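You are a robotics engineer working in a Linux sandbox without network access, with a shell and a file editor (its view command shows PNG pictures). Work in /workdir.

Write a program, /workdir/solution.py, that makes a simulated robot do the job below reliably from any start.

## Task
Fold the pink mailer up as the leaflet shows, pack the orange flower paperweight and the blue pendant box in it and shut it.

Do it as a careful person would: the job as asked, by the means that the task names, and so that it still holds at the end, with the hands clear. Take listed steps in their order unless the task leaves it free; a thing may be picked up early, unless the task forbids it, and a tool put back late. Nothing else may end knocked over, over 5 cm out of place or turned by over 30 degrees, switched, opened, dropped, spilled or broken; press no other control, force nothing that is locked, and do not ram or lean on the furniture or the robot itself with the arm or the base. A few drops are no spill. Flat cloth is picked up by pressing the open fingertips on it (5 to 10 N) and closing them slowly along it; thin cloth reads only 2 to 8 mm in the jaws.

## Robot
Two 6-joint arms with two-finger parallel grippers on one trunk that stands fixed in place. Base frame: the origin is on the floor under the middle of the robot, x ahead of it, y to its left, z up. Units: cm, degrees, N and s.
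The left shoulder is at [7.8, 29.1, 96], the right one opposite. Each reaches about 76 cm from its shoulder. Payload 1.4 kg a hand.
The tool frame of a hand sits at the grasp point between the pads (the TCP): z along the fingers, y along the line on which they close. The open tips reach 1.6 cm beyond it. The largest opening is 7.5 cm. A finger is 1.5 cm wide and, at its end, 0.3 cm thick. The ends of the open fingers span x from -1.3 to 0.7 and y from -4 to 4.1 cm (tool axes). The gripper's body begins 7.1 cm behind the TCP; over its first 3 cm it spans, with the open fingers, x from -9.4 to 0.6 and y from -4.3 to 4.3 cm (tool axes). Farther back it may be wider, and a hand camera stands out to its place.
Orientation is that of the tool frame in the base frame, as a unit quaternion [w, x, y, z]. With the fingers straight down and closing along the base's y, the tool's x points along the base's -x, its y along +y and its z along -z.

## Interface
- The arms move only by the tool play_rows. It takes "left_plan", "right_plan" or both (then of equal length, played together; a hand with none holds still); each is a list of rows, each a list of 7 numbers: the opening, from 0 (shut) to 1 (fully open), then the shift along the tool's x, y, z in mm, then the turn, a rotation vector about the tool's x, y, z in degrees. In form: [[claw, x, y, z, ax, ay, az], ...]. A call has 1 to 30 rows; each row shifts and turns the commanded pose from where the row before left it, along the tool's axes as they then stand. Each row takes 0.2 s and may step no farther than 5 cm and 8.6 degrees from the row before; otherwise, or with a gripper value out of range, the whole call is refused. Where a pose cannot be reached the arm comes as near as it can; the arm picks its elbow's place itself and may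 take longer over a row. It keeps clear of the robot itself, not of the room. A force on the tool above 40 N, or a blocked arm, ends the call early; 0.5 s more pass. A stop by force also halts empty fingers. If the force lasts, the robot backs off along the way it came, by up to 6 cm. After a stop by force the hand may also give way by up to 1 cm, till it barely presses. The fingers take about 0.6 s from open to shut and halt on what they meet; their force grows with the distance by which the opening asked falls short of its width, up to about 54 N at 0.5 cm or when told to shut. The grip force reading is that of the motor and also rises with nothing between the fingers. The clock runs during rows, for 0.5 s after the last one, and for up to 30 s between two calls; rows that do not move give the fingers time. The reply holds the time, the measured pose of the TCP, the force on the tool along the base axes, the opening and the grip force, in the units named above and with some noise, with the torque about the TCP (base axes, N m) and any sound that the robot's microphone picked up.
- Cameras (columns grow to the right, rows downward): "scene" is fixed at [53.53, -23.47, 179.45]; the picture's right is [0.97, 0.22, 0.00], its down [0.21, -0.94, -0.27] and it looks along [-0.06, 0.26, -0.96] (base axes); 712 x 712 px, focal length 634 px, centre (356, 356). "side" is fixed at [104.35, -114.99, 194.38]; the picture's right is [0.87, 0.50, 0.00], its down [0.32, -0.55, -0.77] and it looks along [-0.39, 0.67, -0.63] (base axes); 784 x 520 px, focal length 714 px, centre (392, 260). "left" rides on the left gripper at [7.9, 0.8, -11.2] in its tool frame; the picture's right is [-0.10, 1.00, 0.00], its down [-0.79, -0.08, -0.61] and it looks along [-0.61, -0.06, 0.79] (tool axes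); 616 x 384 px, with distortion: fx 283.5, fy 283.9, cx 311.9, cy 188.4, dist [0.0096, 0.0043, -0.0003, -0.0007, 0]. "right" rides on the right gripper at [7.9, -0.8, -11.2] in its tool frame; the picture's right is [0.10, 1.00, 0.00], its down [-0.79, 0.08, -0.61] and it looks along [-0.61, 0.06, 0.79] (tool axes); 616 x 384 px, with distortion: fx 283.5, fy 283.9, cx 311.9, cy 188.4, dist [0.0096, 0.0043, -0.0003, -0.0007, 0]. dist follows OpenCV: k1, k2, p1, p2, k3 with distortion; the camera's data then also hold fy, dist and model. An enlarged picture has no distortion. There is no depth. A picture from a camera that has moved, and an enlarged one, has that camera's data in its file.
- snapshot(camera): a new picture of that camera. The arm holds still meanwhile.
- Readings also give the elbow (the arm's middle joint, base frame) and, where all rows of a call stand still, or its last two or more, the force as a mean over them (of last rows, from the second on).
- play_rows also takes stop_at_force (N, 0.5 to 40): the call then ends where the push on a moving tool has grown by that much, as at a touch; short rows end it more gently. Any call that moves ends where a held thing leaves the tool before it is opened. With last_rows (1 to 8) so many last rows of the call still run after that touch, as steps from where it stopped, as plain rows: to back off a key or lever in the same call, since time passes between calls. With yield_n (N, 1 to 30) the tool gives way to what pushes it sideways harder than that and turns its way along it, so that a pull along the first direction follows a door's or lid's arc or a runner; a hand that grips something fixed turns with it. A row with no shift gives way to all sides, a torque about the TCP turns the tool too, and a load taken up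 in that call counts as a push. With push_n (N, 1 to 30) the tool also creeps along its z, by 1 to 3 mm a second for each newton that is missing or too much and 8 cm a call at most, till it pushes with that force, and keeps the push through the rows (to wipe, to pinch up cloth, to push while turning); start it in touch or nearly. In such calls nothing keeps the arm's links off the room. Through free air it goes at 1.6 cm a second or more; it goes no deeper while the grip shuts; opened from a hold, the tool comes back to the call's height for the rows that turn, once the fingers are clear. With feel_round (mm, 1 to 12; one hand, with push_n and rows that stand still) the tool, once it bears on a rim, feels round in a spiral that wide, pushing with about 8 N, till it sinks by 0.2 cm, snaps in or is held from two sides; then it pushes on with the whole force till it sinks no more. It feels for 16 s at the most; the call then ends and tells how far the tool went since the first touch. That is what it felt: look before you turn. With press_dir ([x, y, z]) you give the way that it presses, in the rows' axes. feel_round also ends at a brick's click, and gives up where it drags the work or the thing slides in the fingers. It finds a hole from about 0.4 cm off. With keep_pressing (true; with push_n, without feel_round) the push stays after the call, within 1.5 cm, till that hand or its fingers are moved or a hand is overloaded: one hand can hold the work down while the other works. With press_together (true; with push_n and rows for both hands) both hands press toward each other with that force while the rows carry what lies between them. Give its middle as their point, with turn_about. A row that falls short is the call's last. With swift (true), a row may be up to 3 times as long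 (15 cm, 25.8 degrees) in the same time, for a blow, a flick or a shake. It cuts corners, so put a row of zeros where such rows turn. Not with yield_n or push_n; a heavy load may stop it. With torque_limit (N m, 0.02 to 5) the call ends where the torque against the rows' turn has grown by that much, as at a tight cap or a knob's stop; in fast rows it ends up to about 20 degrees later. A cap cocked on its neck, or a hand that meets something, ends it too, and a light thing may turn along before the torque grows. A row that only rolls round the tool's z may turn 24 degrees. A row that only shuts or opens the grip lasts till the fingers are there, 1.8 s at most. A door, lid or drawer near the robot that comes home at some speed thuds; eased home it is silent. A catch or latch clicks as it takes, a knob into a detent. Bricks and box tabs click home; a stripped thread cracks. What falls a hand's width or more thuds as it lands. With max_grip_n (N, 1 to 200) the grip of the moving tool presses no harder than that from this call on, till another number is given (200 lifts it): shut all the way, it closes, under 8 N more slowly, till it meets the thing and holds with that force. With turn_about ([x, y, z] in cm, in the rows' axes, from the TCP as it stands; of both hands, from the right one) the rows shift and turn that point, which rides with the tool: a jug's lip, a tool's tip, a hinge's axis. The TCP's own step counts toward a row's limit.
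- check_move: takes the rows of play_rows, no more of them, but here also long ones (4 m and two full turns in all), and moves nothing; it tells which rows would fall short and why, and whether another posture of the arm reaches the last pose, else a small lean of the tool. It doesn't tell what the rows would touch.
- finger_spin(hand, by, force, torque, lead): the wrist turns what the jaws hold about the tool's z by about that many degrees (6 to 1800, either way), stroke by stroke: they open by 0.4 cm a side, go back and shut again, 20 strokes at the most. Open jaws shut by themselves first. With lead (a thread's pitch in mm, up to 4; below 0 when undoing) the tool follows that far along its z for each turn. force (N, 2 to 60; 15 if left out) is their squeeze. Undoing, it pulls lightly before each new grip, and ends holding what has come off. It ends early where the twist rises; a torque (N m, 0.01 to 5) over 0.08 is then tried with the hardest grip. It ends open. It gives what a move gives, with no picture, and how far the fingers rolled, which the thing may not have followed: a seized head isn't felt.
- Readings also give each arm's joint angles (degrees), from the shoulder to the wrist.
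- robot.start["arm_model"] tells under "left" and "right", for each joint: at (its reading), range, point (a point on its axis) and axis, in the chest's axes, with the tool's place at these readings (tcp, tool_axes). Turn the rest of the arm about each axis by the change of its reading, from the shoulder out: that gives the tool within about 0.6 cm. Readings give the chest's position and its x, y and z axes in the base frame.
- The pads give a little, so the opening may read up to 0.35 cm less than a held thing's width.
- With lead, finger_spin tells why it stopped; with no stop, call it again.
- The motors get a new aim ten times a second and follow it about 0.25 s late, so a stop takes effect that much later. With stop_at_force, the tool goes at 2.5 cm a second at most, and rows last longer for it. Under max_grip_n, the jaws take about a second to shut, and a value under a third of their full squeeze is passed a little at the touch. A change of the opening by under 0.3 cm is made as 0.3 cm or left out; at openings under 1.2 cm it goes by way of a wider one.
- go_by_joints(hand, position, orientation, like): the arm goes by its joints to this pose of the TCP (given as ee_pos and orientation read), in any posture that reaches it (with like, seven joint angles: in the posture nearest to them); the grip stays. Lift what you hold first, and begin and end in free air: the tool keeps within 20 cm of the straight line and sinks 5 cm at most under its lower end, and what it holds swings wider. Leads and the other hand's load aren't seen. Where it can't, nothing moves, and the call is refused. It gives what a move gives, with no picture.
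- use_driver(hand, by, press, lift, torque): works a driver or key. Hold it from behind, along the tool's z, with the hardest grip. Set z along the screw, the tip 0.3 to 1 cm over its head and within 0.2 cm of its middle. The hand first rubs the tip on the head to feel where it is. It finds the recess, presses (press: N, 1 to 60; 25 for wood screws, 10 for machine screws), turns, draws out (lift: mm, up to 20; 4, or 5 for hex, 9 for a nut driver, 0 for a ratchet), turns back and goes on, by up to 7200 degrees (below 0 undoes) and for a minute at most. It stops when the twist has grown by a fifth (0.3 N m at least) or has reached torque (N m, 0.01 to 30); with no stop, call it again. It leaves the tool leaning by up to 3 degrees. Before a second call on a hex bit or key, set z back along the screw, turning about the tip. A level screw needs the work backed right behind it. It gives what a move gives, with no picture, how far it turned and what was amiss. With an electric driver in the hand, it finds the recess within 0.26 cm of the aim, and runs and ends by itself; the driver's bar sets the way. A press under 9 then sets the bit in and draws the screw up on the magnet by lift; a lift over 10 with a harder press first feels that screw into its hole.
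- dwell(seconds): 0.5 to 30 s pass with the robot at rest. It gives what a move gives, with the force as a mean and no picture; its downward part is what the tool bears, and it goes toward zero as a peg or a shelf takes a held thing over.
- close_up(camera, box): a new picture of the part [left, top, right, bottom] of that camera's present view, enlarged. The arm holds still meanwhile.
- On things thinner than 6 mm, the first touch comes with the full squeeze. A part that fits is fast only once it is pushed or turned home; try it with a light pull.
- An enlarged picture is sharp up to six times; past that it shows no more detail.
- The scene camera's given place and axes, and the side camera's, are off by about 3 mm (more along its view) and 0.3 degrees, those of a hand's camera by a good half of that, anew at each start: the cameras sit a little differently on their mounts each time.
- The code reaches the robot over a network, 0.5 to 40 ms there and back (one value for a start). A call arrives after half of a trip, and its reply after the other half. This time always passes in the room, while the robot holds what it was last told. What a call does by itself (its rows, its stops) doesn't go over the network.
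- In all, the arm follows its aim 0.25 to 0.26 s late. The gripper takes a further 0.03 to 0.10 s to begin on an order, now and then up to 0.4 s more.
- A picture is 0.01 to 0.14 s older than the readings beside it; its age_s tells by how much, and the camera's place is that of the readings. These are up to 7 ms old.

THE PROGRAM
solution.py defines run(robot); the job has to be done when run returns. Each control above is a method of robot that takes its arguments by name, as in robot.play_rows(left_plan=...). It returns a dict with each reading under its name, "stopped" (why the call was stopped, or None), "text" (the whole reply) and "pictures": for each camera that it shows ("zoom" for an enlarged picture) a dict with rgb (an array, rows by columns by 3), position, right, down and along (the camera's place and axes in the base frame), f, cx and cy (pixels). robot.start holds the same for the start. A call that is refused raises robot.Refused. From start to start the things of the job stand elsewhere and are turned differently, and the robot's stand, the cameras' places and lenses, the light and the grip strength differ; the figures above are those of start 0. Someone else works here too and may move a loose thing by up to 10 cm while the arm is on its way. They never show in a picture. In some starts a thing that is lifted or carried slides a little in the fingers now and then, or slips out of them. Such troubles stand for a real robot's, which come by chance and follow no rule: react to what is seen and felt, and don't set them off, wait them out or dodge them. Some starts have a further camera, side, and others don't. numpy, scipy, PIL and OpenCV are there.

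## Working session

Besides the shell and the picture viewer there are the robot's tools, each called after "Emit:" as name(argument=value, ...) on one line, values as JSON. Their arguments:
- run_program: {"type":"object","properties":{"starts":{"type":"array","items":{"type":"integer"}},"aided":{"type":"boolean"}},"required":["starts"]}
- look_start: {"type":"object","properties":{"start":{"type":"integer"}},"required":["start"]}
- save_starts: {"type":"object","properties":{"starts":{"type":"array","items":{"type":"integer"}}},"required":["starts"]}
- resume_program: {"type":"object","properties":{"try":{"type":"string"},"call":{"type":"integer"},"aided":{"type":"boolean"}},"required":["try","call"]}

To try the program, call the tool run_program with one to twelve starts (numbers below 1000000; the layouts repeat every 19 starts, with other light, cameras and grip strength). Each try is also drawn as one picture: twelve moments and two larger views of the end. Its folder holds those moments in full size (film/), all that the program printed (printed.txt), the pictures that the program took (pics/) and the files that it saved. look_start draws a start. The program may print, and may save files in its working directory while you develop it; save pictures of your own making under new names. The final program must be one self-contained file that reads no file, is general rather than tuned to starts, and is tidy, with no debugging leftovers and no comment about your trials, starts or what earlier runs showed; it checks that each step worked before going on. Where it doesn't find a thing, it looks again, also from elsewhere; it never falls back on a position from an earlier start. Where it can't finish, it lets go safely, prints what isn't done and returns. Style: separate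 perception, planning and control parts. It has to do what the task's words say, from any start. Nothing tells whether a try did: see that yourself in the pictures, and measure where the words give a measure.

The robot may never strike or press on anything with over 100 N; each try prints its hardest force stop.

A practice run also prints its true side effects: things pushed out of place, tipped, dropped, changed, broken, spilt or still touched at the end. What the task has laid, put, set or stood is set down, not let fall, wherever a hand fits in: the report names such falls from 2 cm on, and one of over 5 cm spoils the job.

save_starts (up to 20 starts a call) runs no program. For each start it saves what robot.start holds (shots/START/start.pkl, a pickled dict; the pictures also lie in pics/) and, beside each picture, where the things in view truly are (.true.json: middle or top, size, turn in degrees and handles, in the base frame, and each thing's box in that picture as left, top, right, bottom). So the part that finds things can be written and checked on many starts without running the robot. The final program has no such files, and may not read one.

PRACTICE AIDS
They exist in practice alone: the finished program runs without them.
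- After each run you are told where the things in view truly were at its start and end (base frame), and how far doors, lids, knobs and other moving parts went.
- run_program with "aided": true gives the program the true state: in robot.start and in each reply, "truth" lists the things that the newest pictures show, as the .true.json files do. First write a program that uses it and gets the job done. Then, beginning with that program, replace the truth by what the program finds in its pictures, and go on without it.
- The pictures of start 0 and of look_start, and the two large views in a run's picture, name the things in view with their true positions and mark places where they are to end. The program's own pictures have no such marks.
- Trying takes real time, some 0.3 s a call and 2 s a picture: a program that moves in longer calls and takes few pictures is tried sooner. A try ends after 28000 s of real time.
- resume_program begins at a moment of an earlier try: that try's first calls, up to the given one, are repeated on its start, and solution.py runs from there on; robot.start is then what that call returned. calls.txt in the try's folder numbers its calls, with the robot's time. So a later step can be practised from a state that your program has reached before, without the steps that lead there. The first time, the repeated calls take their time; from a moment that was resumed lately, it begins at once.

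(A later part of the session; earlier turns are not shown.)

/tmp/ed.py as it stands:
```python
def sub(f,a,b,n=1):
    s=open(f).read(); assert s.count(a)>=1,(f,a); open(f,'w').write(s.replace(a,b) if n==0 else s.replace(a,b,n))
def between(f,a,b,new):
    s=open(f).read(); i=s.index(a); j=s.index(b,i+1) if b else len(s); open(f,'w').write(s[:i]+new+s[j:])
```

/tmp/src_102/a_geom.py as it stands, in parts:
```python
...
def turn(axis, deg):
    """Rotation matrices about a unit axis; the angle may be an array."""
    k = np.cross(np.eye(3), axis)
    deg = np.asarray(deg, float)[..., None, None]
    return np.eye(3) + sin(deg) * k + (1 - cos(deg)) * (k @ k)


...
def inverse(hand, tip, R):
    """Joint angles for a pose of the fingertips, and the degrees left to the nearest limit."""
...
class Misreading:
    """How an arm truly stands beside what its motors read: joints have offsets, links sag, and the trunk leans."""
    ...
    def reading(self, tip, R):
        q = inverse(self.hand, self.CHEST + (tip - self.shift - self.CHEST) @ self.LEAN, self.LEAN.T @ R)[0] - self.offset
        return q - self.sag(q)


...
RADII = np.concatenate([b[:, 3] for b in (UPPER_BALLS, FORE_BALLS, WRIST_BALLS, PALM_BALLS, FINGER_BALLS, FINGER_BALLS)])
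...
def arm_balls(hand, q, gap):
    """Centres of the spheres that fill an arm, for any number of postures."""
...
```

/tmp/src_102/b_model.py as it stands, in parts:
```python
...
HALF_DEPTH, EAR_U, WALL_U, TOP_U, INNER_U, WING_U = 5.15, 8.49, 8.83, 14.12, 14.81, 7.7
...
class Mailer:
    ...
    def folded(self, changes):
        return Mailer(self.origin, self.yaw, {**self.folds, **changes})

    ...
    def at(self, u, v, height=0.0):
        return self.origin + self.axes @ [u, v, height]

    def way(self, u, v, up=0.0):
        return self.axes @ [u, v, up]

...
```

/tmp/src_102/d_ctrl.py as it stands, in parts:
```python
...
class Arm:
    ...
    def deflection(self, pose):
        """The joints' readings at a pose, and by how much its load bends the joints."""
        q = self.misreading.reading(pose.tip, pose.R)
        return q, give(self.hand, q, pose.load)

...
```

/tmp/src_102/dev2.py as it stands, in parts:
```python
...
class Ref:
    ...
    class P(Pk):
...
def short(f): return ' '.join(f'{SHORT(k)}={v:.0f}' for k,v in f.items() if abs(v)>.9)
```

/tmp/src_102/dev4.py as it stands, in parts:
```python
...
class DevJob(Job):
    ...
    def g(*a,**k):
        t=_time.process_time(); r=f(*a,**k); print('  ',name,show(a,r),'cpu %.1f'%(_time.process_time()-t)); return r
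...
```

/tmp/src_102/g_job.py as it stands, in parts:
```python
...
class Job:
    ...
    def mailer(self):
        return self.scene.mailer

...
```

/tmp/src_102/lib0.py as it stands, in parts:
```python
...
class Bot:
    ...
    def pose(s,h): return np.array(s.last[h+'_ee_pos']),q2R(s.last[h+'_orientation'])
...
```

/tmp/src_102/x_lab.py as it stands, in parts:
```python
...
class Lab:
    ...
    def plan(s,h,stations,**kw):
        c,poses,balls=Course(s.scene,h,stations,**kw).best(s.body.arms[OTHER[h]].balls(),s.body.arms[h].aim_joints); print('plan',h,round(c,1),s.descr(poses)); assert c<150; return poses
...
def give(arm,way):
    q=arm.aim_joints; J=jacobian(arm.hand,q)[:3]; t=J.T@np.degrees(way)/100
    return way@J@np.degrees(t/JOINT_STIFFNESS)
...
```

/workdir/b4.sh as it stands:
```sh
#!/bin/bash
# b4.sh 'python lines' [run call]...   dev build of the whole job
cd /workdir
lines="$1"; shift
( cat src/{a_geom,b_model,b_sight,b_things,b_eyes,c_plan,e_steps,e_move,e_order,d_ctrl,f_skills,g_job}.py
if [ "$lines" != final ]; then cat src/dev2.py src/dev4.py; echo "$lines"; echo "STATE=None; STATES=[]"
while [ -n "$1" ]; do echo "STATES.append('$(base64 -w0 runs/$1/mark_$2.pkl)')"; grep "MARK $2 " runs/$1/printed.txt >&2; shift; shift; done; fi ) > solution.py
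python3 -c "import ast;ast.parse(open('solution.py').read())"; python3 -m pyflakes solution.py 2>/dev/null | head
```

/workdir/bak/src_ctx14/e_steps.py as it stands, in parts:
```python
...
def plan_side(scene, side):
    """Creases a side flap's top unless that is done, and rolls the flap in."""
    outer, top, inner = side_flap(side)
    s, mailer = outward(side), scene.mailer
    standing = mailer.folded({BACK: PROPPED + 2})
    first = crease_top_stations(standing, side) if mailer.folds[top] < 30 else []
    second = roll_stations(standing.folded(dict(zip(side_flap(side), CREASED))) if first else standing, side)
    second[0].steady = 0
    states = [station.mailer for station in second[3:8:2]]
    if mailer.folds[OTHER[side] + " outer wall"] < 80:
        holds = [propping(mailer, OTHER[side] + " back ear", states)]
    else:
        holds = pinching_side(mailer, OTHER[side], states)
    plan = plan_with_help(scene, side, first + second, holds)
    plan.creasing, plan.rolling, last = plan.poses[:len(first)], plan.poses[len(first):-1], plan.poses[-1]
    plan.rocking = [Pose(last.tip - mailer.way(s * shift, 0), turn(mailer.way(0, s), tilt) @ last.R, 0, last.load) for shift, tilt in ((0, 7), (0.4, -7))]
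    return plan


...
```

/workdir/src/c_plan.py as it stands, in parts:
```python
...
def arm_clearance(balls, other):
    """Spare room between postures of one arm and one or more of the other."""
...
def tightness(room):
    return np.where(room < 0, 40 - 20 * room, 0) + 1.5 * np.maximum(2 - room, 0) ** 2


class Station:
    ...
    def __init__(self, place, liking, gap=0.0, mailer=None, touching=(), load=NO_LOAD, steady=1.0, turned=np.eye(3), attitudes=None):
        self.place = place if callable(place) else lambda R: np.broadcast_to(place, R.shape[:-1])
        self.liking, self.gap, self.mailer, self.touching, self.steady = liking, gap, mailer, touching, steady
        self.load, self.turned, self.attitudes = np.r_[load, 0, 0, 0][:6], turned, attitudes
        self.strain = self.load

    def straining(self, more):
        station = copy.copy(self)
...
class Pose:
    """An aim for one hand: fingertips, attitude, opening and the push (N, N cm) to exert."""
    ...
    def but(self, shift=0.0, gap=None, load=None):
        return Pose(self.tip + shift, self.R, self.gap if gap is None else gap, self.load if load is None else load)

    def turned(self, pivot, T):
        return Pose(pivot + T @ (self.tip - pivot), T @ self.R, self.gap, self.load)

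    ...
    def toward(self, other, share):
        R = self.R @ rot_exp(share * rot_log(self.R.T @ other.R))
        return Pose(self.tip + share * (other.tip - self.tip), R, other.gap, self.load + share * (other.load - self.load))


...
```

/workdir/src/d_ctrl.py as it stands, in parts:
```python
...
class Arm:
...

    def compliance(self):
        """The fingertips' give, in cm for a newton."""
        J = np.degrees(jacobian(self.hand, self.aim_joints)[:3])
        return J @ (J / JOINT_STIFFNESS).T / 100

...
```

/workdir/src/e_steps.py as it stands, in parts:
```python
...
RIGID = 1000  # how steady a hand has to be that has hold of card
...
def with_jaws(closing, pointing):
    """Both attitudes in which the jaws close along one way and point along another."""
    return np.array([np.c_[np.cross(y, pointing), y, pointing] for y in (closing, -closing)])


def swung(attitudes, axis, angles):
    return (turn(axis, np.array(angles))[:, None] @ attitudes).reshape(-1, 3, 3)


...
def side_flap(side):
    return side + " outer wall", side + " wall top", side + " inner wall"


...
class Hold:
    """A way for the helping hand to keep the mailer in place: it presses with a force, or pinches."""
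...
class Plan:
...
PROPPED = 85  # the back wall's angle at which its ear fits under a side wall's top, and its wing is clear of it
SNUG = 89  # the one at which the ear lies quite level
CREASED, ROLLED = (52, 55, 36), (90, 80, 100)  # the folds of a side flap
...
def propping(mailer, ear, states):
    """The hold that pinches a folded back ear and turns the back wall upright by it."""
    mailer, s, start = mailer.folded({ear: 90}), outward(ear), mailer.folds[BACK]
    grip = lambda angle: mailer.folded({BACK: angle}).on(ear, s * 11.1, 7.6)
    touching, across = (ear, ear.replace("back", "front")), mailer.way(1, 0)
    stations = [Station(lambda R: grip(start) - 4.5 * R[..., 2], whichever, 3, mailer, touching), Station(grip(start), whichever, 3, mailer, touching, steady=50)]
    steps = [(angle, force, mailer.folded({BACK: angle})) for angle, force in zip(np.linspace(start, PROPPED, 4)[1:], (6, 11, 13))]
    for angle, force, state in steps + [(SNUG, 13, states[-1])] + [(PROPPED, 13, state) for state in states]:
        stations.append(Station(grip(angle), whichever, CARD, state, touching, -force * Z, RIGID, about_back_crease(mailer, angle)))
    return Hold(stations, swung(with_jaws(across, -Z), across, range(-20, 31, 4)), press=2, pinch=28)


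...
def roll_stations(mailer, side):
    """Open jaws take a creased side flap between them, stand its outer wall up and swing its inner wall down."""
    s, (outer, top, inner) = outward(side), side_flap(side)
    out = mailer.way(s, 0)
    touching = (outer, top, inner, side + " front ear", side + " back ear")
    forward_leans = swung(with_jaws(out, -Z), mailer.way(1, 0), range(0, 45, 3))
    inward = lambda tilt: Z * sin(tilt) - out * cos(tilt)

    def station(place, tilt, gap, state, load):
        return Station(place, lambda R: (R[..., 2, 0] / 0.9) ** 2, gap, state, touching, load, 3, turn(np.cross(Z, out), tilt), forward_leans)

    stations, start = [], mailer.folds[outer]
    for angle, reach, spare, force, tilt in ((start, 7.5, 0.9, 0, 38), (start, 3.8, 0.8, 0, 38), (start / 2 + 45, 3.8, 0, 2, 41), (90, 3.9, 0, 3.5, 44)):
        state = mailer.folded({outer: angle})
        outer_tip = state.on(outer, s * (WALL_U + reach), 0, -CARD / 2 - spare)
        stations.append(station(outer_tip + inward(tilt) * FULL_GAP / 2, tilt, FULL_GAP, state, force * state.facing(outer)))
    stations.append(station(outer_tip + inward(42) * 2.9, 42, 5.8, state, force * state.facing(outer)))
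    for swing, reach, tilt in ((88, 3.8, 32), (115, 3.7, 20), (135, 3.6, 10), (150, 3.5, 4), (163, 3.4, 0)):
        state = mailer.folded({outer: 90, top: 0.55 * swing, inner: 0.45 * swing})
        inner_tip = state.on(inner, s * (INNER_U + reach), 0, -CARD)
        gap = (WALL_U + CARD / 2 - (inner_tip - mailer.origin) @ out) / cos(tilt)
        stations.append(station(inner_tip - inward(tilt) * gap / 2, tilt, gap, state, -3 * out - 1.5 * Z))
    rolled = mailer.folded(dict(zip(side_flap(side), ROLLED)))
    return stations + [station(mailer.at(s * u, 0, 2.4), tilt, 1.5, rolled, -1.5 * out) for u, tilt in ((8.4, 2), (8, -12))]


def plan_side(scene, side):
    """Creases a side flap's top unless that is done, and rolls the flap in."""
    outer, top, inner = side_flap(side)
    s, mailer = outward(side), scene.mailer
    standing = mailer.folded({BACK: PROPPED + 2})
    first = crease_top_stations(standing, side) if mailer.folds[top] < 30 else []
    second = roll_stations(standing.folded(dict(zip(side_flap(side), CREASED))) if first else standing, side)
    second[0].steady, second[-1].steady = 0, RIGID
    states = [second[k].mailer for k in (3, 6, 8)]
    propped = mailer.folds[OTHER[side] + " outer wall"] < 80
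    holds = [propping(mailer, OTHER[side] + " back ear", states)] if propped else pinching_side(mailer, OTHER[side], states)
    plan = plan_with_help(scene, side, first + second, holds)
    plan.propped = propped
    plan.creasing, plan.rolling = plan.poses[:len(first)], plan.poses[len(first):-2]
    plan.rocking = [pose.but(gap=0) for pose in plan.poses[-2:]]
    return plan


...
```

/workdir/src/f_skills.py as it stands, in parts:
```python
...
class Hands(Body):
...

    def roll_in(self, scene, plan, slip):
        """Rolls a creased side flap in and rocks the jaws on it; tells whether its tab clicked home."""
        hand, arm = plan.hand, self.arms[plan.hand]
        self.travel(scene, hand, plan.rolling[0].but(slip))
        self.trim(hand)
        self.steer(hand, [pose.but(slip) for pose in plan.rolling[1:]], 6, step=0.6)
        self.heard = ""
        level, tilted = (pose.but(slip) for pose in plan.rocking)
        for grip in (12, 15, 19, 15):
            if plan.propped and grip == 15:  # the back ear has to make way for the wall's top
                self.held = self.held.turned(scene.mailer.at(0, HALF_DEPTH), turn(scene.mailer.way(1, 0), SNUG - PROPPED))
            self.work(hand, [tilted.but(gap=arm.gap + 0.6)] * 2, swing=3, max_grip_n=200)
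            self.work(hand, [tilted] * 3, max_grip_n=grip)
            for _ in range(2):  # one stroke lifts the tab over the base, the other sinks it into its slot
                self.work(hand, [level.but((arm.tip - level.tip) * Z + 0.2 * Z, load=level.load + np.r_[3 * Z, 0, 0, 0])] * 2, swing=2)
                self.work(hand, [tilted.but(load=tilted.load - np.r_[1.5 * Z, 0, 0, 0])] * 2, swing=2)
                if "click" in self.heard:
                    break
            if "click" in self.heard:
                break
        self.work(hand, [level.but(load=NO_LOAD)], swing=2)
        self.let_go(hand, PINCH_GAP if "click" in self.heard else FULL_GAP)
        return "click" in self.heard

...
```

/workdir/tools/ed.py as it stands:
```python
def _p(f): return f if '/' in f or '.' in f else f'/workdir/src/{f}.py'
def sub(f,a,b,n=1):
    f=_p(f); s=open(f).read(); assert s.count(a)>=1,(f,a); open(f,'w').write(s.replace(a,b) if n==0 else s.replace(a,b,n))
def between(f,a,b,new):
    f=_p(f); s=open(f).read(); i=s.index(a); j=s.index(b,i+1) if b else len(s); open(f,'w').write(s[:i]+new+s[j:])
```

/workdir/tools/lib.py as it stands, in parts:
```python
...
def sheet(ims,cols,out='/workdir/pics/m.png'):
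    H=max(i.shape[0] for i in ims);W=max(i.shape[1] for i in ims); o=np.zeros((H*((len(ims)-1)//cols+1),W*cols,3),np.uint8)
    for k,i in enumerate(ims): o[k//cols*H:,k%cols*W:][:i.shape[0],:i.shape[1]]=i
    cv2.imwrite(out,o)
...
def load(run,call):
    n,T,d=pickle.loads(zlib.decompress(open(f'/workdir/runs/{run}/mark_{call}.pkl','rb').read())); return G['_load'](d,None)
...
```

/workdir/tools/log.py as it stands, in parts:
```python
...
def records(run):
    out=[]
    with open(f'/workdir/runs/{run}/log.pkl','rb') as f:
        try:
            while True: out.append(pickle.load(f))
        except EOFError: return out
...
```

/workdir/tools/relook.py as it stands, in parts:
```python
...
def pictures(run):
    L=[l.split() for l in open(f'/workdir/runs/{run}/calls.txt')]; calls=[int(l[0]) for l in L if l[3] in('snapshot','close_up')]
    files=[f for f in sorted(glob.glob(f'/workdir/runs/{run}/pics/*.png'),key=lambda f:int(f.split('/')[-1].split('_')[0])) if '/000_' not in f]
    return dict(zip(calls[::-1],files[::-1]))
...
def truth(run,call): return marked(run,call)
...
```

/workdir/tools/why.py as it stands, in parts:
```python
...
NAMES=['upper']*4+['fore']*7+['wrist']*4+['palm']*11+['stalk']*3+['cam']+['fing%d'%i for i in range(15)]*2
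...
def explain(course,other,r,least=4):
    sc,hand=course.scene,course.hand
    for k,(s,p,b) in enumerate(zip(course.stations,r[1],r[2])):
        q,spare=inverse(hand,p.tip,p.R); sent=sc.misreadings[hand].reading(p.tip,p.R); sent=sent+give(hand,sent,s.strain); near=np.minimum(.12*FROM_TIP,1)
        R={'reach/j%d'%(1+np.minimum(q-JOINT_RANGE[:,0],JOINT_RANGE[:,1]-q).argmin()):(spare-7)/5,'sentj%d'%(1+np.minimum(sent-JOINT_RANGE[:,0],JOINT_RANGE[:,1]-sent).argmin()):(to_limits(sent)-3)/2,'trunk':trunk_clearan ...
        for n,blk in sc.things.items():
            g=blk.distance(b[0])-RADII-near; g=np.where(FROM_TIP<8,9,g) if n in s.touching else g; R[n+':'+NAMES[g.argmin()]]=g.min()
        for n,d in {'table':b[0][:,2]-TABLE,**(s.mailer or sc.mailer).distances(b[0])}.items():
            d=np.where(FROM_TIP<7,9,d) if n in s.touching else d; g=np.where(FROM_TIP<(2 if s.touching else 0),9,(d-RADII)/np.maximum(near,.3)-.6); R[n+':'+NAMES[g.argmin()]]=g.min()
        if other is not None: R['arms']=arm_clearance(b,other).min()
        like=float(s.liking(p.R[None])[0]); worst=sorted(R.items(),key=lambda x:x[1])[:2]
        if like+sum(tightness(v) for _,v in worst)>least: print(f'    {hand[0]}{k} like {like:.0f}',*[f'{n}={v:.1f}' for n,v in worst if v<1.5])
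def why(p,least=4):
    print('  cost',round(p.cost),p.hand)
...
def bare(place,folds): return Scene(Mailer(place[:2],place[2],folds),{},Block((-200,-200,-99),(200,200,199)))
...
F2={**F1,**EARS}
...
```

```bash
cd /workdir && ./py 300 <<'EOF'
from why import *
from log import records
for run in ['103_start81','103_start76','103_start77','103_start83','103_start84','103_start60','103_start79']:
    best={}
    for x in records(run):
        if 'roll_in' in x['chain'] and 'travel' not in x['chain']:
            B={};
            for h,a in x['arms'].items():
                q=inverse(h,a['aim'],a['aimR'])[0]; q=Misreading(h).reading(a['aim'],a['aimR']); B[h]=(arm_balls(h,a['q'],a['gap']),arm_balls(h,q+give(h,q,a['load']),a['gap']),arm_balls(h,inverse(h,a['aim'],a['aimR'])[0],a['gap']))
            out=[]
            for k in range(3):
                d=np.linalg.norm(B['left'][k][:,None]-B['right'][k],axis=-1)-RADII[:,None]-RADII-1.3; i,j=np.unravel_index(d.argmin(),d.shape); out.append((round(d.min(),1),NAMES[i]+str(i),NAMES[j]+str(j)))
            side='right' if 'right_plan' in x['kw'] and x['arms']['left']['load'][2]<-10 else 'left'
            if side not in best or out[1][0]<best[side][1][1][0]: best[side]=(x['n'],out,x['place'].round(),[t for t in x['text'] if 'reach' in t])
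            if any('reach' in t for t in x['text']): print('  !!',x['n'],out,x['text'])
    print(run,*best.items(),sep='\n   ')
EOF
```

```text
  !! 468 [(np.float64(-1.2), 'wrist12', 'wrist13'), (np.float64(-2.0), 'wrist13', 'wrist13'), (np.float64(-2.1), 'wrist13', 'wrist13')] ['left hand out of reach, approached as far as the arm can: row 1 (row 1: the arm would meet the other arm; short by 1.2 cm and 2.0 degrees)', 'right hand out of reach, approached as far as the arm can: row 1 (row 1: the arm would meet the other arm; short by 2.8 cm and 4.0 degrees)']
103_start81
   ('right', (468, [(np.float64(-1.2), 'wrist12', 'wrist13'), (np.float64(-2.0), 'wrist13', 'wrist13'), (np.float64(-2.1), 'wrist13', 'wrist13')], array([ 40.,  18., -72.]), ['left hand out of reach, approached as far as the arm can: row 1 (row 1: the arm would meet the other arm; short by 1.2 cm and 2.0 degrees)', 'right hand out of reach, approached as far as the arm can: row 1 (row 1: the arm would meet the other arm; short by 2.8 cm and 4.0 degrees)']))
103_start76
   ('right', (517, [(np.float64(-0.3), 'wrist12', 'wrist13'), (np.float64(-0.7), 'wrist13', 'wrist13'), (np.float64(-0.5), 'wrist12', 'wrist13')], array([ 41.,  26., -66.]), []))
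   ('left', (598, [(np.float64(-0.0), 'wrist12', 'wrist13'), (np.float64(0.3), 'wrist12', 'wrist13'), (np.float64(-0.1), 'wrist12', 'wrist13')], array([ 43.,  14., -82.]), []))
103_start77
   ('right', (562, [(np.float64(-1.0), 'wrist13', 'wrist13'), (np.float64(-0.2), 'wrist13', 'wrist13'), (np.float64(-1.4), 'wrist13', 'wrist13')], array([ 43.,  14., -82.]), []))
   ('left', (642, [(np.float64(-1.5), 'wrist12', 'wrist13'), (np.float64(-0.0), 'wrist14', 'wrist13'), (np.float64(-0.5), 'wrist12', 'wrist13')], array([ 41.,  20., -82.]), []))
103_start83
   ('right', (460, [(np.float64(-1.9), 'wrist13', 'wrist13'), (np.float64(-1.0), 'wrist13', 'wrist13'), (np.float64(-1.8), 'wrist13', 'wrist13')], array([ 43.,  17., -82.]), []))
   ('left', (523, [(np.float64(-0.6), 'wrist12', 'wrist13'), (np.float64(0.1), 'wrist14', 'wrist13'), (np.float64(-0.2), 'wrist12', 'wrist13')], array([ 42.,  17., -84.]), []))
103_start84
   ('right', (492, [(np.float64(-1.4), 'wrist13', 'wrist13'), (np.float64(-0.8), 'wrist13', 'wrist13'), (np.float64(-2.2), 'wrist13', 'wrist13')], array([ 43.,  11., -83.]), []))
   ('left', (560, [(np.float64(-0.6), 'wrist12', 'wrist13'), (np.float64(0.5), 'wrist14', 'wrist13'), (np.float64(0.2), 'wrist12', 'wrist13')], array([ 42.,  11., -85.]), []))
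103_start60
   ('right', (432, [(np.float64(-1.1), 'wrist13', 'wrist13'), (np.float64(-0.8), 'wrist13', 'wrist13'), (np.float64(-1.8), 'wrist13', 'wrist13')], array([ 43.,  14., -82.]), []))
   ('left', (502, [(np.float64(-0.2), 'wrist12', 'wrist13'), (np.float64(0.4), 'wrist12', 'wrist13'), (np.float64(-0.0), 'wrist12', 'wrist13')], array([ 43.,  14., -83.]), []))
103_start79
   ('right', (536, [(np.float64(-1.2), 'wrist13', 'wrist13'), (np.float64(-0.8), 'wrist13', 'wrist13'), (np.float64(-1.6), 'wrist13', 'wrist13')], array([ 42.,  14., -83.]), []))
```

```bash
cd /workdir && ./py 400 <<'EOF'
from ed import *
sub('e_steps','''    rolled = mailer.folded(dict(zip(side_flap(side), ROLLED)))
    return stations + [station(mailer.at(s * u, 0, 2.4), tilt, 1.5, rolled, -1.5 * out) for u, tilt in ((8.4, 2), (8, -12))]''',
'''    return stations + [station(mailer.at(s * 8.4, 0, 2.4), -5, 1.5, mailer.folded(dict(zip(side_flap(side), ROLLED))), -1.5 * out)]''')
sub('e_steps','second[0].steady, second[-1].steady = 0, RIGID','second[0].steady = 0')
sub('e_steps','''    plan.creasing, plan.rolling = plan.poses[:len(first)], plan.poses[len(first):-2]
    plan.rocking = [pose.but(gap=0) for pose in plan.poses[-2:]]''','''    plan.creasing, plan.rolling, last = plan.poses[:len(first)], plan.poses[len(first):-1], plan.poses[-1]
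    plan.rocking = [Pose(last.tip - mailer.way(s * shift, 0), turn(mailer.way(0, s), tilt) @ last.R, 0, last.load) for shift, tilt in ((0, 7), (0.4, -7))]''')
EOF
./py 400 <<'EOF'
from why import *
def lean(R,m): z=-R[:,2]@m.axes; return round(float(np.degrees(np.arctan2(-z[1],z[2]))))
for place in [(43,14,-82),(40,12,-80),(46,14,-90),(43,8,-75),(46,16,-70),(39,16,-85),(40,18,-72)]:
    print(place)
    for rigid in (50,1000):
        G['RIGID']=rigid; sc=bare(place,F2); p=plan_side(sc,'right'); print(' rigid',rigid); why(p,5)
        if p.hold: print('    helper',[lean(x.R,sc.mailer) for x in p.hold_poses],'work',[lean(x.R,sc.mailer) for x in p.rolling])
EOF
```

```text
(43, 14, -82)
 rigid 50
  cost 27 right
    right 13
    r21 like 0 arms=0.1 lid:fing14=1.0
    left 14
    l4 like 0 arms=0.1
    l6 like 0 arms=0.1
    l7 like 0 arms=0.1
    l8 like 0 arms=0.1
    l9 like 0 arms=0.1
    helper [4, 4, 18, 33, 47, 51, 47, 47, 47] work [39, 39, 41, 42, 41, 37, 35, 33, 33, 33]
 rigid 1000
  cost 27 right
    right 13
    r21 like 0 arms=0.1 lid:fing14=1.0
    left 14
    l4 like 0 arms=0.1
    l6 like 0 arms=0.1
    l7 like 0 arms=0.1
    l8 like 0 arms=0.1
    l9 like 0 arms=0.1
    helper [4, 4, 18, 33, 47, 51, 47, 47, 47] work [39, 39, 41, 42, 41, 37, 35, 33, 33, 33]
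(40, 12, -80)
 rigid 50
  cost 203 right
    right 84
    r20 like 0 arms=0.0
    r21 like 0 arms=-0.6 lid:fing14=0.4
    left 118
    l1 like 0 lid:fing14=0.6 left lid wing:fing14=0.7
    l2 like 0 lid:fing14=0.6 left lid wing:fing14=0.6
    l3 like 0 arms=0.6 lid:fing14=0.6
    l4 like 0 senttrunk=-0.2 arms=0.0
    l5 like 0 senttrunk=-0.1 arms=0.7
    l6 like 0 senttrunk=-0.1 arms=0.7
    l7 like 0 senttrunk=-0.1 arms=0.7
    l8 like 0 senttrunk=-0.1 arms=0.7
    helper [-4, -4, 10, 25, 47, 51, 51, 51, 51] work [39, 39, 41, 42, 41, 37, 35, 33, 33, 33]
 rigid 1000
  cost 195 right
    right 89
    r20 like 1 arms=0.2 front wall:fing8=0.7
    r21 like 1 arms=-0.7 front wall:fing8=0.7
    left 106
    l1 like 0 lid:fing14=0.6 left lid wing:fing14=0.7
    l2 like 0 lid:fing14=0.6 left lid wing:fing14=0.6
    l3 like 0 lid:fing14=0.6 left lid wing:fing14=0.6
    l4 like 0 arms=0.4 lid:fing14=0.6
    l5 like 0 arms=-0.3 senttrunk=0.1
    l6 like 0 lid:fing14=0.1 left lid wing:fing14=0.1
    l7 like 0 lid:fing14=0.1 left lid wing:fing14=0.1
    l8 like 0 lid:fing14=0.1 left lid wing:fing14=0.1
    l9 like 0 arms=-0.7 lid:fing14=0.1
    helper [-4, -4, 10, 25, 39, 43, 39, 39, 39] work [43, 43, 44, 45, 44, 41, 38, 36, 42, 42]
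(46, 14, -90)
 rigid 50
  cost 24 right
    right 11
    r21 like 0 arms=0.2
    left 14
    helper [4, 4, 18, 33, 47, 51, 47, 47, 47] work [39, 39, 41, 42, 41, 37, 35, 33, 33, 33]
 rigid 1000
  cost 24 right
    right 11
    r21 like 0 arms=0.2
    left 14
    helper [4, 4, 18, 33, 47, 51, 47, 47, 47] work [39, 39, 41, 42, 41, 37, 35, 33, 33, 33]
(43, 8, -75)
 rigid 50
  cost 33 right
    right 13
    r21 like 0 arms=0.2 lid:fing14=1.0
    left 20
    l1 like 0 lid:fing14=0.6 left lid wing:fing14=0.7
    l2 like 0 lid:fing14=0.6 left lid wing:fing14=0.6
    l3 like 0 lid:fing14=0.6 left lid wing:fing14=0.6
    helper [-4, -4, 10, 25, 47, 51, 47, 47, 47] work [39, 39, 41, 42, 41, 37, 35, 33, 33, 33]
 rigid 1000
  cost 91 right
    right 13
    r21 like 0 arms=0.2 lid:fing14=1.0
    left 78
    l3 like 0 arms=-0.5
    helper [4, 4, 18, 33, 47, 51, 47, 47, 47] work [39, 39, 41, 42, 41, 37, 35, 33, 33, 33]
(46, 16, -70)
 rigid 50
  cost 20 right
    right 11
    left 9
    helper [4, 4, 18, 33, 47, 51, 47, 47, 47] work [39, 39, 41, 42, 41, 37, 35, 33, 33, 33]
 rigid 1000
  cost 20 right
    right 11
    left 9
    helper [4, 4, 18, 33, 47, 51, 47, 47, 47] work [39, 39, 41, 42, 41, 37, 35, 33, 33, 33]
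(39, 16, -85)
 rigid 50
  cost 232 right
    right 79
    r21 like 0 arms=-0.5 lid:fing14=1.0
    left 153
    l4 like 0 senttrunk=-0.9 arms=0.1
    l5 like 0 senttrunk=-0.1 table:cam=0.3
    l6 like 0 senttrunk=-0.2 table:cam=0.5
    l7 like 0 senttrunk=-0.2 table:cam=0.5
    l8 like 0 senttrunk=-0.2 table:cam=0.5
    l9 like 0 senttrunk=0.4 table:cam=0.5
    helper [4, 4, 18, 33, 51, 55, 55, 55, 55] work [39, 39, 41, 42, 41, 37, 35, 33, 33, 33]
 rigid 1000
  cost 164 right
    right 66
    r21 like 1 arms=-0.1 front wall:fing8=0.7
    left 98
    l1 like 0 lid:fing14=0.6 left lid wing:fing14=0.7
    l2 like 0 lid:fing14=0.6 left lid wing:fing14=0.6
    l3 like 0 lid:fing14=0.6 left lid wing:fing14=0.6
    l4 like 0 senttrunk=0.3 lid:fing14=0.6
    l5 like 0 senttrunk=-0.6 arms=0.4
    l6 like 0 lid:fing14=0.1 left lid wing:fing14=0.1
    l7 like 0 lid:fing14=0.1 left lid wing:fing14=0.1
    l8 like 0 lid:fing14=0.1 left lid wing:fing14=0.1
    l9 like 0 arms=-0.1 lid:fing14=0.1
    helper [-4, -4, 10, 25, 39, 43, 39, 39, 39] work [43, 43, 44, 45, 44, 41, 38, 36, 39, 42]
(40, 18, -72)
 rigid 50
  cost 155 right
    right 75
    r20 like 0 arms=0.1
    r21 like 1 arms=-0.3 front wall:fing8=0.7
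    left 80
    l1 like 0 lid:fing14=0.6 left lid wing:fing14=0.7
    l2 like 0 lid:fing14=0.6 left lid wing:fing14=0.6
    l3 like 0 lid:fing14=0.6 left lid wing:fing14=0.6
    l4 like 0 senttrunk=0.2 arms=0.5
    l5 like 0 senttrunk=0.0 lid:fing14=0.3
    l6 like 0 lid:fing14=0.1 left lid wing:fing14=0.1
    l7 like 0 lid:fing14=0.1 left lid wing:fing14=0.1
    l8 like 0 lid:fing14=0.1 left lid wing:fing14=0.1
    l9 like 0 arms=-0.1 lid:fing14=0.1
    helper [-4, -4, 10, 25, 39, 39, 39, 39, 39] work [39, 39, 41, 42, 41, 37, 35, 33, 33, 33]
 rigid 1000
  cost 168 right
    right 66
    r20 like 1 arms=0.7 front wall:fing8=0.7
    r21 like 1 arms=-0.1 front wall:fing8=0.7
    left 101
    l1 like 0 lid:fing14=0.6 left lid wing:fing14=0.7
    l2 like 0 lid:fing14=0.6 left lid wing:fing14=0.6
    l3 like 0 lid:fing14=0.6 left lid wing:fing14=0.6
    l4 like 0 senttrunk=0.2 lid:fing14=0.6
    l5 like 0 senttrunk=-0.7 arms=0.2
    l6 like 0 lid:fing14=0.1 left lid wing:fing14=0.1
    l7 like 0 lid:fing14=0.1 left lid wing:fing14=0.1
    l8 like 0 lid:fing14=0.1 left lid wing:fing14=0.1
    l9 like 0 arms=-0.1 lid:fing14=0.1
    helper [-4, -4, 10, 25, 39, 43, 39, 39, 39] work [43, 43, 44, 45, 44, 41, 38, 36, 39, 42]
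```

```bash
cd /workdir && ./py 400 <<'EOF'
from ed import *
sub('c_plan','''        self.strain = self.load

''','''        self.strain, self.alone = self.load, False  # alone: passed only while the other arm rests

''')
sub('c_plan','''            if other is not None:
                cost = cost + tightness(arm_clearance(balls, other).min(-1))''','''            if other is not None and not station.alone:
                cost = cost + tightness(arm_clearance(balls, other).min(-1))''')
sub('e_steps','''    return Hold(stations, swung(with_jaws(across, -Z), across, range(-20, 31, 4)), press=2, pinch=28)''','''    for station in stations[:4]:
        station.alone = True
    return Hold(stations, swung(with_jaws(across, -Z), across, range(-20, 31, 2)), press=2, pinch=28)''')
sub('d_ctrl','''    def compliance(self):''','''    def sent_balls(self, pose):
        """The arm's spheres in the posture that it is sent to for a pose."""
        return arm_balls(self.hand, sum(self.deflection(pose)), pose.gap)

    def compliance(self):''')
sub('f_skills','''        level, tilted = (pose.but(slip) for pose in plan.rocking)
        for grip in (12, 15, 19, 15):
            if plan.propped and grip == 15:  # the back ear has to make way for the wall's top
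                self.held = self.held.turned(scene.mailer.at(0, HALF_DEPTH), turn(scene.mailer.way(1, 0), SNUG - PROPPED))
''','''        level, farthest = (pose.but(slip) for pose in plan.rocking)
        for grip in (12, 15, 19, 15):
            if plan.propped and grip == 15:  # the back ear has to make way for the wall's top
                self.held = self.held.turned(scene.mailer.at(0, HALF_DEPTH), turn(scene.mailer.way(1, 0), SNUG - PROPPED))
            tilted = self.short_of_helper(hand, level, farthest)
''')
sub('f_skills','''    def roll_in(self''','''    def short_of_helper(self, hand, start, goal):
        """The pose, as far from one toward another as may be, in which the working arm's wrist just clears the helping one's."""
        helper = self.arms[self.helper].sent_balls(self.held)
        poses = [start.toward(goal, share) for share in np.linspace(1, 0.5, 6)]
        return next((pose for pose in poses if arm_clearance(self.arms[hand].sent_balls(pose), helper) > -0.9), poses[-1])

    def roll_in(self''')
EOF
sed -i 's/if other is not None: R\[/if other is not None and not s.alone: R[/' tools/why.py
./b4.sh 'UNTIL=0'; (time NOPACK=1 timeout 570 python3 tools/dry.py 9 2 5 14 15 0 7 3) 2>&1 | tail -4; for n in 9 2 5 14 15 0 7 3; do echo == $n; grep -i -E -B1 "roll|STUCK|CANNOT|Trace|Error" /tmp/dry_$n.txt; grep -E '!!|END' /tmp/dry_$n.txt; done
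```

```text
real	5m44.072s
user	8m43.584s
sys	0m4.055s
== 9
  fold in the left back ear left 8  cpu 1
  roll in the right side right 24  cpu 0
  roll in the left side left 26  cpu 0
END 9 cpu 21
== 2
   moved [ 34.  18. -78.] -> [ 41.  17. -82.] goal [ 41  17 -82]
  roll in the right side right 31  cpu 2
  roll in the left side left 23  cpu 0
END 2 cpu 27
== 5
  fold in the left back ear left 8  cpu 1
  roll in the right side right 24  cpu 0
  roll in the left side left 22  cpu 0
END 5 cpu 70
== 14
   moved [ 36.  12. -86.] -> [ 41.  23. -90.] goal [ 41  23 -90]
  roll in the right side right 27  cpu 6
   moved [ 41.  23. -90.] -> [ 41.  20. -82.] goal [ 41  20 -82]
  roll in the left side left 24  cpu 2
END 14 cpu 78
== 15
   moved [ 35.  26. -66.] -> [ 43.  17. -58.] goal [ 43  17 -58]
  roll in the right side right 30  cpu 6
   moved [ 43.  17. -58.] -> [ 43.  14. -82.] goal [ 43  14 -82]
  roll in the left side left 24  cpu 2
END 15 cpu 251
== 0
   moved [ 38.  12. -78.] -> [ 41.  17. -82.] goal [ 41  17 -82]
  roll in the right side right 31  cpu 2
  roll in the left side left 26  cpu 0
END 0 cpu 29
== 7
   moved [ 40.  18. -78.] -> [ 43.  17. -82.] goal [ 43  17 -82]
  roll in the right side right 33  cpu 2
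  roll in the left side left 22  cpu 0
END 7 cpu 28
== 3
  fold in the left back ear left 7  cpu 1
  roll in the right side right 28  cpu 0
  roll in the left side left 22  cpu 0
END 3 cpu 24
```

```bash
cd /workdir; cat /tmp/dry_15.txt; cat tools/relook.py tools/regress.py; cat src/b_eyes.py | sed -n 1,75p
```

```text
  raise the edge of the front wall left 1  cpu 0
  fold up the front wall right 9  cpu 3
   moved [ 30.56  13.02 -17.87] -> [ 26.19  14.74 -65.52] goal [ 26.19  14.74 -65.52]
  raise the edge of a back ear left 53  cpu 117
   moved [ 26.19  14.74 -65.52] -> [ 26.19  14.74 -65.52] goal [ 26.19  14.74 -65.52]
  fold up the back wall right 53  cpu 100
   moved [ 26.19  14.74 -65.52] -> [ 36.  24. -78.] goal [ 36  24 -78]
  raise the edge of the left inner wall left 4  cpu 2
  raise the edge of the right inner wall left 3  cpu 0
  fold in the left front ear left 13  cpu 1
  fold in the right front ear right 9  cpu 1
  fold in the right back ear right 7  cpu 1
   moved [ 36.  24. -78.] -> [ 35.  26. -66.] goal [ 35  26 -66]
  fold in the left back ear left 19  cpu 8
   moved [ 35.  26. -66.] -> [ 43.  17. -58.] goal [ 43  17 -58]
  roll in the right side right 30  cpu 6
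   moved [ 43.  17. -58.] -> [ 43.  14. -82.] goal [ 43  14 -82]
  roll in the left side left 24  cpu 2
  bend the left lid wing left 10  cpu 0
  fold in the left lid wing left 10  cpu 0
  bend the right lid wing right 17  cpu 0
  fold in the right lid wing right 19  cpu 0
  bend the tuck flap right 21  cpu 0
  fold in the tuck flap left 1  cpu 0
  tip the lid left 6  cpu 0
  shut the lid left 0  cpu 0
END 15 cpu 251
"""replays the pictures of a look"""
import os; os.environ['OMP_NUM_THREADS']=os.environ['OPENBLAS_NUM_THREADS']='1'
import sys; sys.path.insert(0,'/workdir/tools')
from lib import *
def pictures(run):
    L=[l.split() for l in open(f'/workdir/runs/{run}/calls.txt')]; calls=[int(l[0]) for l in L if l[3] in('snapshot','close_up')]
    files=[f for f in sorted(glob.glob(f'/workdir/runs/{run}/pics/*.png'),key=lambda f:int(f.split('/')[-1].split('_')[0])) if '/000_' not in f]
    return dict(zip(calls[::-1],files[::-1]))
class Replay:
    def __init__(s,files): s.files=list(files)
    def snapshot(s,camera): return {'pictures':{camera:pic(s.files.pop(0))}}
    def close_up(s,camera,box): return {'pictures':{'zoom':pic(s.files.pop(0))}}
def view(job,camera,file):
    job.eyes.robot=Replay([file]); job.eyes.window=lambda *a:None; return job.eyes.view(camera)
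def truth(run,call): return marked(run,call)
def look_views(run,call):
    job=load(run,call); P=pictures(run); c=call-('scene' in P[call].split('/')[-1])
    return job,[view(job,cam,P[k]) for cam,k in zip(('scene','left','right'),range(c-2,c+1))],[P[k] for k in range(c-2,c+1)]
"""refits the looks of runs: regress.py run..."""
from relook import *
def cases(run):
    lines=open(f'/workdir/runs/{run}/printed.txt').read().split('\n'); prev=None; step=None; out=[]
    for k,l in enumerate(lines):
        if l.startswith('MARK'):
            c=int(l.split()[1]); job=load(run,c)
            if hasattr(job,'guess'): out.append((run,c,*job.guess))
            elif prev is not None:
                g=prev.mailer.put(truth(run,c).place+[-.1,.1,.3]); d=[]
                if lines[k+1].startswith(('STEP','STAGE','STUCK')) or not lines[k+1]:
                    f=[None,None,front_wall_step,back_wall_step,ear_step,lambda a,b:side_step(a,b,prev.hands.locked),None,wing_step,lid_step]
                    s=f[job.at] and f[job.at](prev.mailer.folds,Counter())
                    if s: g=g.folded(s.folds); d=list(s.folds)
                out.append((run,c,g,d))
            prev=job
    return out
def one(case):
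    run,c,g,d=case; job,V,F=look_views(run,c); t=truth(run,c); t0=time.time(); m=fit_mailer(V[0],V[1:],g,d)
    e={k:m.folds[k]-v for k,v in t.folds.items() if abs(m.folds[k]-v)>5 and not('top' in k or 'inner' in k and v>50)}
    return f'{run} {c} {time.time()-t0:.0f}s {(m.place-t.place).round(1)} {short(e)} [{short({k:t.folds[k]+1e-9 for k in e})}]' if e else None
if __name__=='__main__':
    import multiprocessing as mp
    C=[c for r in sys.argv[1:] for c in cases(r) if c[3]]
    with mp.Pool(2) as p: R=p.map(one,C,1)
    print('\n'.join(r for r in R if r)); print(len(C),'looks')


# ============================================================================ perception: the cameras


FINGER_ENDS = np.array([(0.6, 3.97, 0.05), (0.6, -3.97, 0.05)])  # of open fingers, as the hand's camera sees them


def find_finger_end(view, near):
    """The pixel at which a dark finger ends against something light; not a number where there is no such end."""
    u, v = np.int32(near)
    window = view.bright[v - 16:v + 30, u - 20:u + 21]
    dark, light = np.percentile(window[-5:], 15), np.median(window[:4])
    cover = np.clip((0.75 * light + 0.25 * dark - window) / max(0.5 * (light - dark), 0.01), 0, 1)
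    widths, rows = cover.sum(1), np.arange(len(cover))
    if light < 2.2 * dark or widths[:3].max() > 1:
        return np.full(2, np.nan)
    end = np.interp(2.5, np.maximum.accumulate(widths), rows)
    middles = cover @ np.arange(41) / np.maximum(widths, 0.1)
    return np.array([u - 20 + np.interp(end + np.arange(2, 7), rows, middles).mean(), v - 16 + end])


class Eyes:
    """Takes pictures, and knows by how much the cameras' given places are off."""

    def __init__(self, robot, arms):
        self.robot, self.arms = robot, arms
        self.lenses = {camera: View(robot.start["pictures"][camera]) for camera in ("scene", *SIDE)}
        self.errors = {camera: np.zeros(6) for camera in self.lenses}
        self.mounts = {}
        for hand, arm in arms.items():
            view, (tip, R) = self.lenses[hand], arm.read_pose
            self.mounts[hand] = (view.eye - tip) @ R, R.T @ view.axes

    def corrected(self, camera, view, error, misreading=None):
        """A view from where its camera truly is."""
        view = copy.copy(view)
        if camera in SIDE:
            (tip, R), (place, axes) = (misreading or self.arms[camera].misreading).true_pose(view.joints), self.mounts[camera]
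            view.eye, view.axes = tip + R @ place, R @ axes
        view.eye, view.axes = view.eye + view.axes @ error[:3], view.axes @ rot_exp(error[3:])
        return view

    def window(self, camera, around, half):
        """The part of a camera's picture that reaches so far round a point."""
        lens = copy.copy(self.lenses[camera])
        if camera in SIDE:
            (tip, R), (place, axes) = self.arms[camera].pose, self.mounts[camera]
            lens.eye, lens.axes = tip + R @ place, R @ axes
        middle, reach = lens.project(around), half * lens.f / lens.depth(around)
        box = np.clip([middle - reach, middle + reach], 0, lens.size)
        return [int(edge) for edge in box.ravel()] if (box[1] - box[0]).min() > 40 else None

    def as_given(self, camera, around=None, half=0.0):
        """A camera's whole view, or an enlarged part of it."""
        box = half and self.window(camera, around, half)
        view = View(self.robot.close_up(camera=camera, box=box)["pictures"]["zoom"] if box else self.robot.snapshot(camera=camera)["pictures"][camera])
        if camera in SIDE:
            place, axes = self.mounts[camera]
            R = view.axes @ axes.T
            view.joints = inverse(camera, view.eye - R @ place, R)[0] - JOINT_PLAY * self.arms[camera].rub
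        return view

    def view(self, camera, around=None, half=0.0):
        view = self.corrected(camera, self.as_given(camera, around, half), self.errors[camera])
        for hand in set(SIDE) - {camera}:
            view.hide(self.arms[hand].balls(), RADII + 0.3)
        return view

    def view_of(self, mailer, camera="scene"):
        points = rim_points(mailer, slice(None))[0]
        middle = (points.min(0) + points.max(0)) / 2
        return self.view(camera, middle, np.linalg.norm(points - middle, axis=1).max() + 2)

    def in_place(self, mailer):
```

```bash
cd /workdir && ./py 300 <<'EOF'
from relook import *
run='103_start81'; P=pictures(run); print({k:v.split('/')[-1] for k,v in P.items() if 465<k<500})
job=load(run,486); g,d=job.guess; t=truth(run,486)
print(g.place,short(g.folds),d); print(t.place,short(t.folds)); print(job.mailer.place,short(job.mailer.folds))
ks=[k for k in sorted(P) if 468<k<=486]
sheet([cv2.resize(cv2.imread(P[k]),(420,420)) for k in ks],3)
EOF
```

```text
{486: '531_scene.png', 483: '528_zoom.png', 480: '525_zoom.png', 479: '524_zoom.png', 478: '523_zoom.png', 477: '522_scene.png', 476: '521_zoom.png'}
[ 39.83  18.05 -71.63] FW=86 BW=38 L=-2 TF=2 RFE=95 RBE=91 RIW=19 RLW=1 LFE=91 LBE=93 LOW=-2 LIW=22 LLW=1 ['back wall', 'right outer wall', 'right wall top', 'right inner wall']
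[ 37.8  15.5 -68. ] FW=86 BW=82 RFE=89 RBE=90 ROW=90 RWT=80 RIW=99 RLW=5 LFE=82 LBE=92 LIW=22
[  30.61   26.38 -151.88] FW=87 BW=11 L=-1 TF=-2 RFE=88 RBE=104 ROW=95 RIW=16 RLW=100 LFE=92 LBE=86 LOW=104 LWT=100 LIW=24 LLW=83
```

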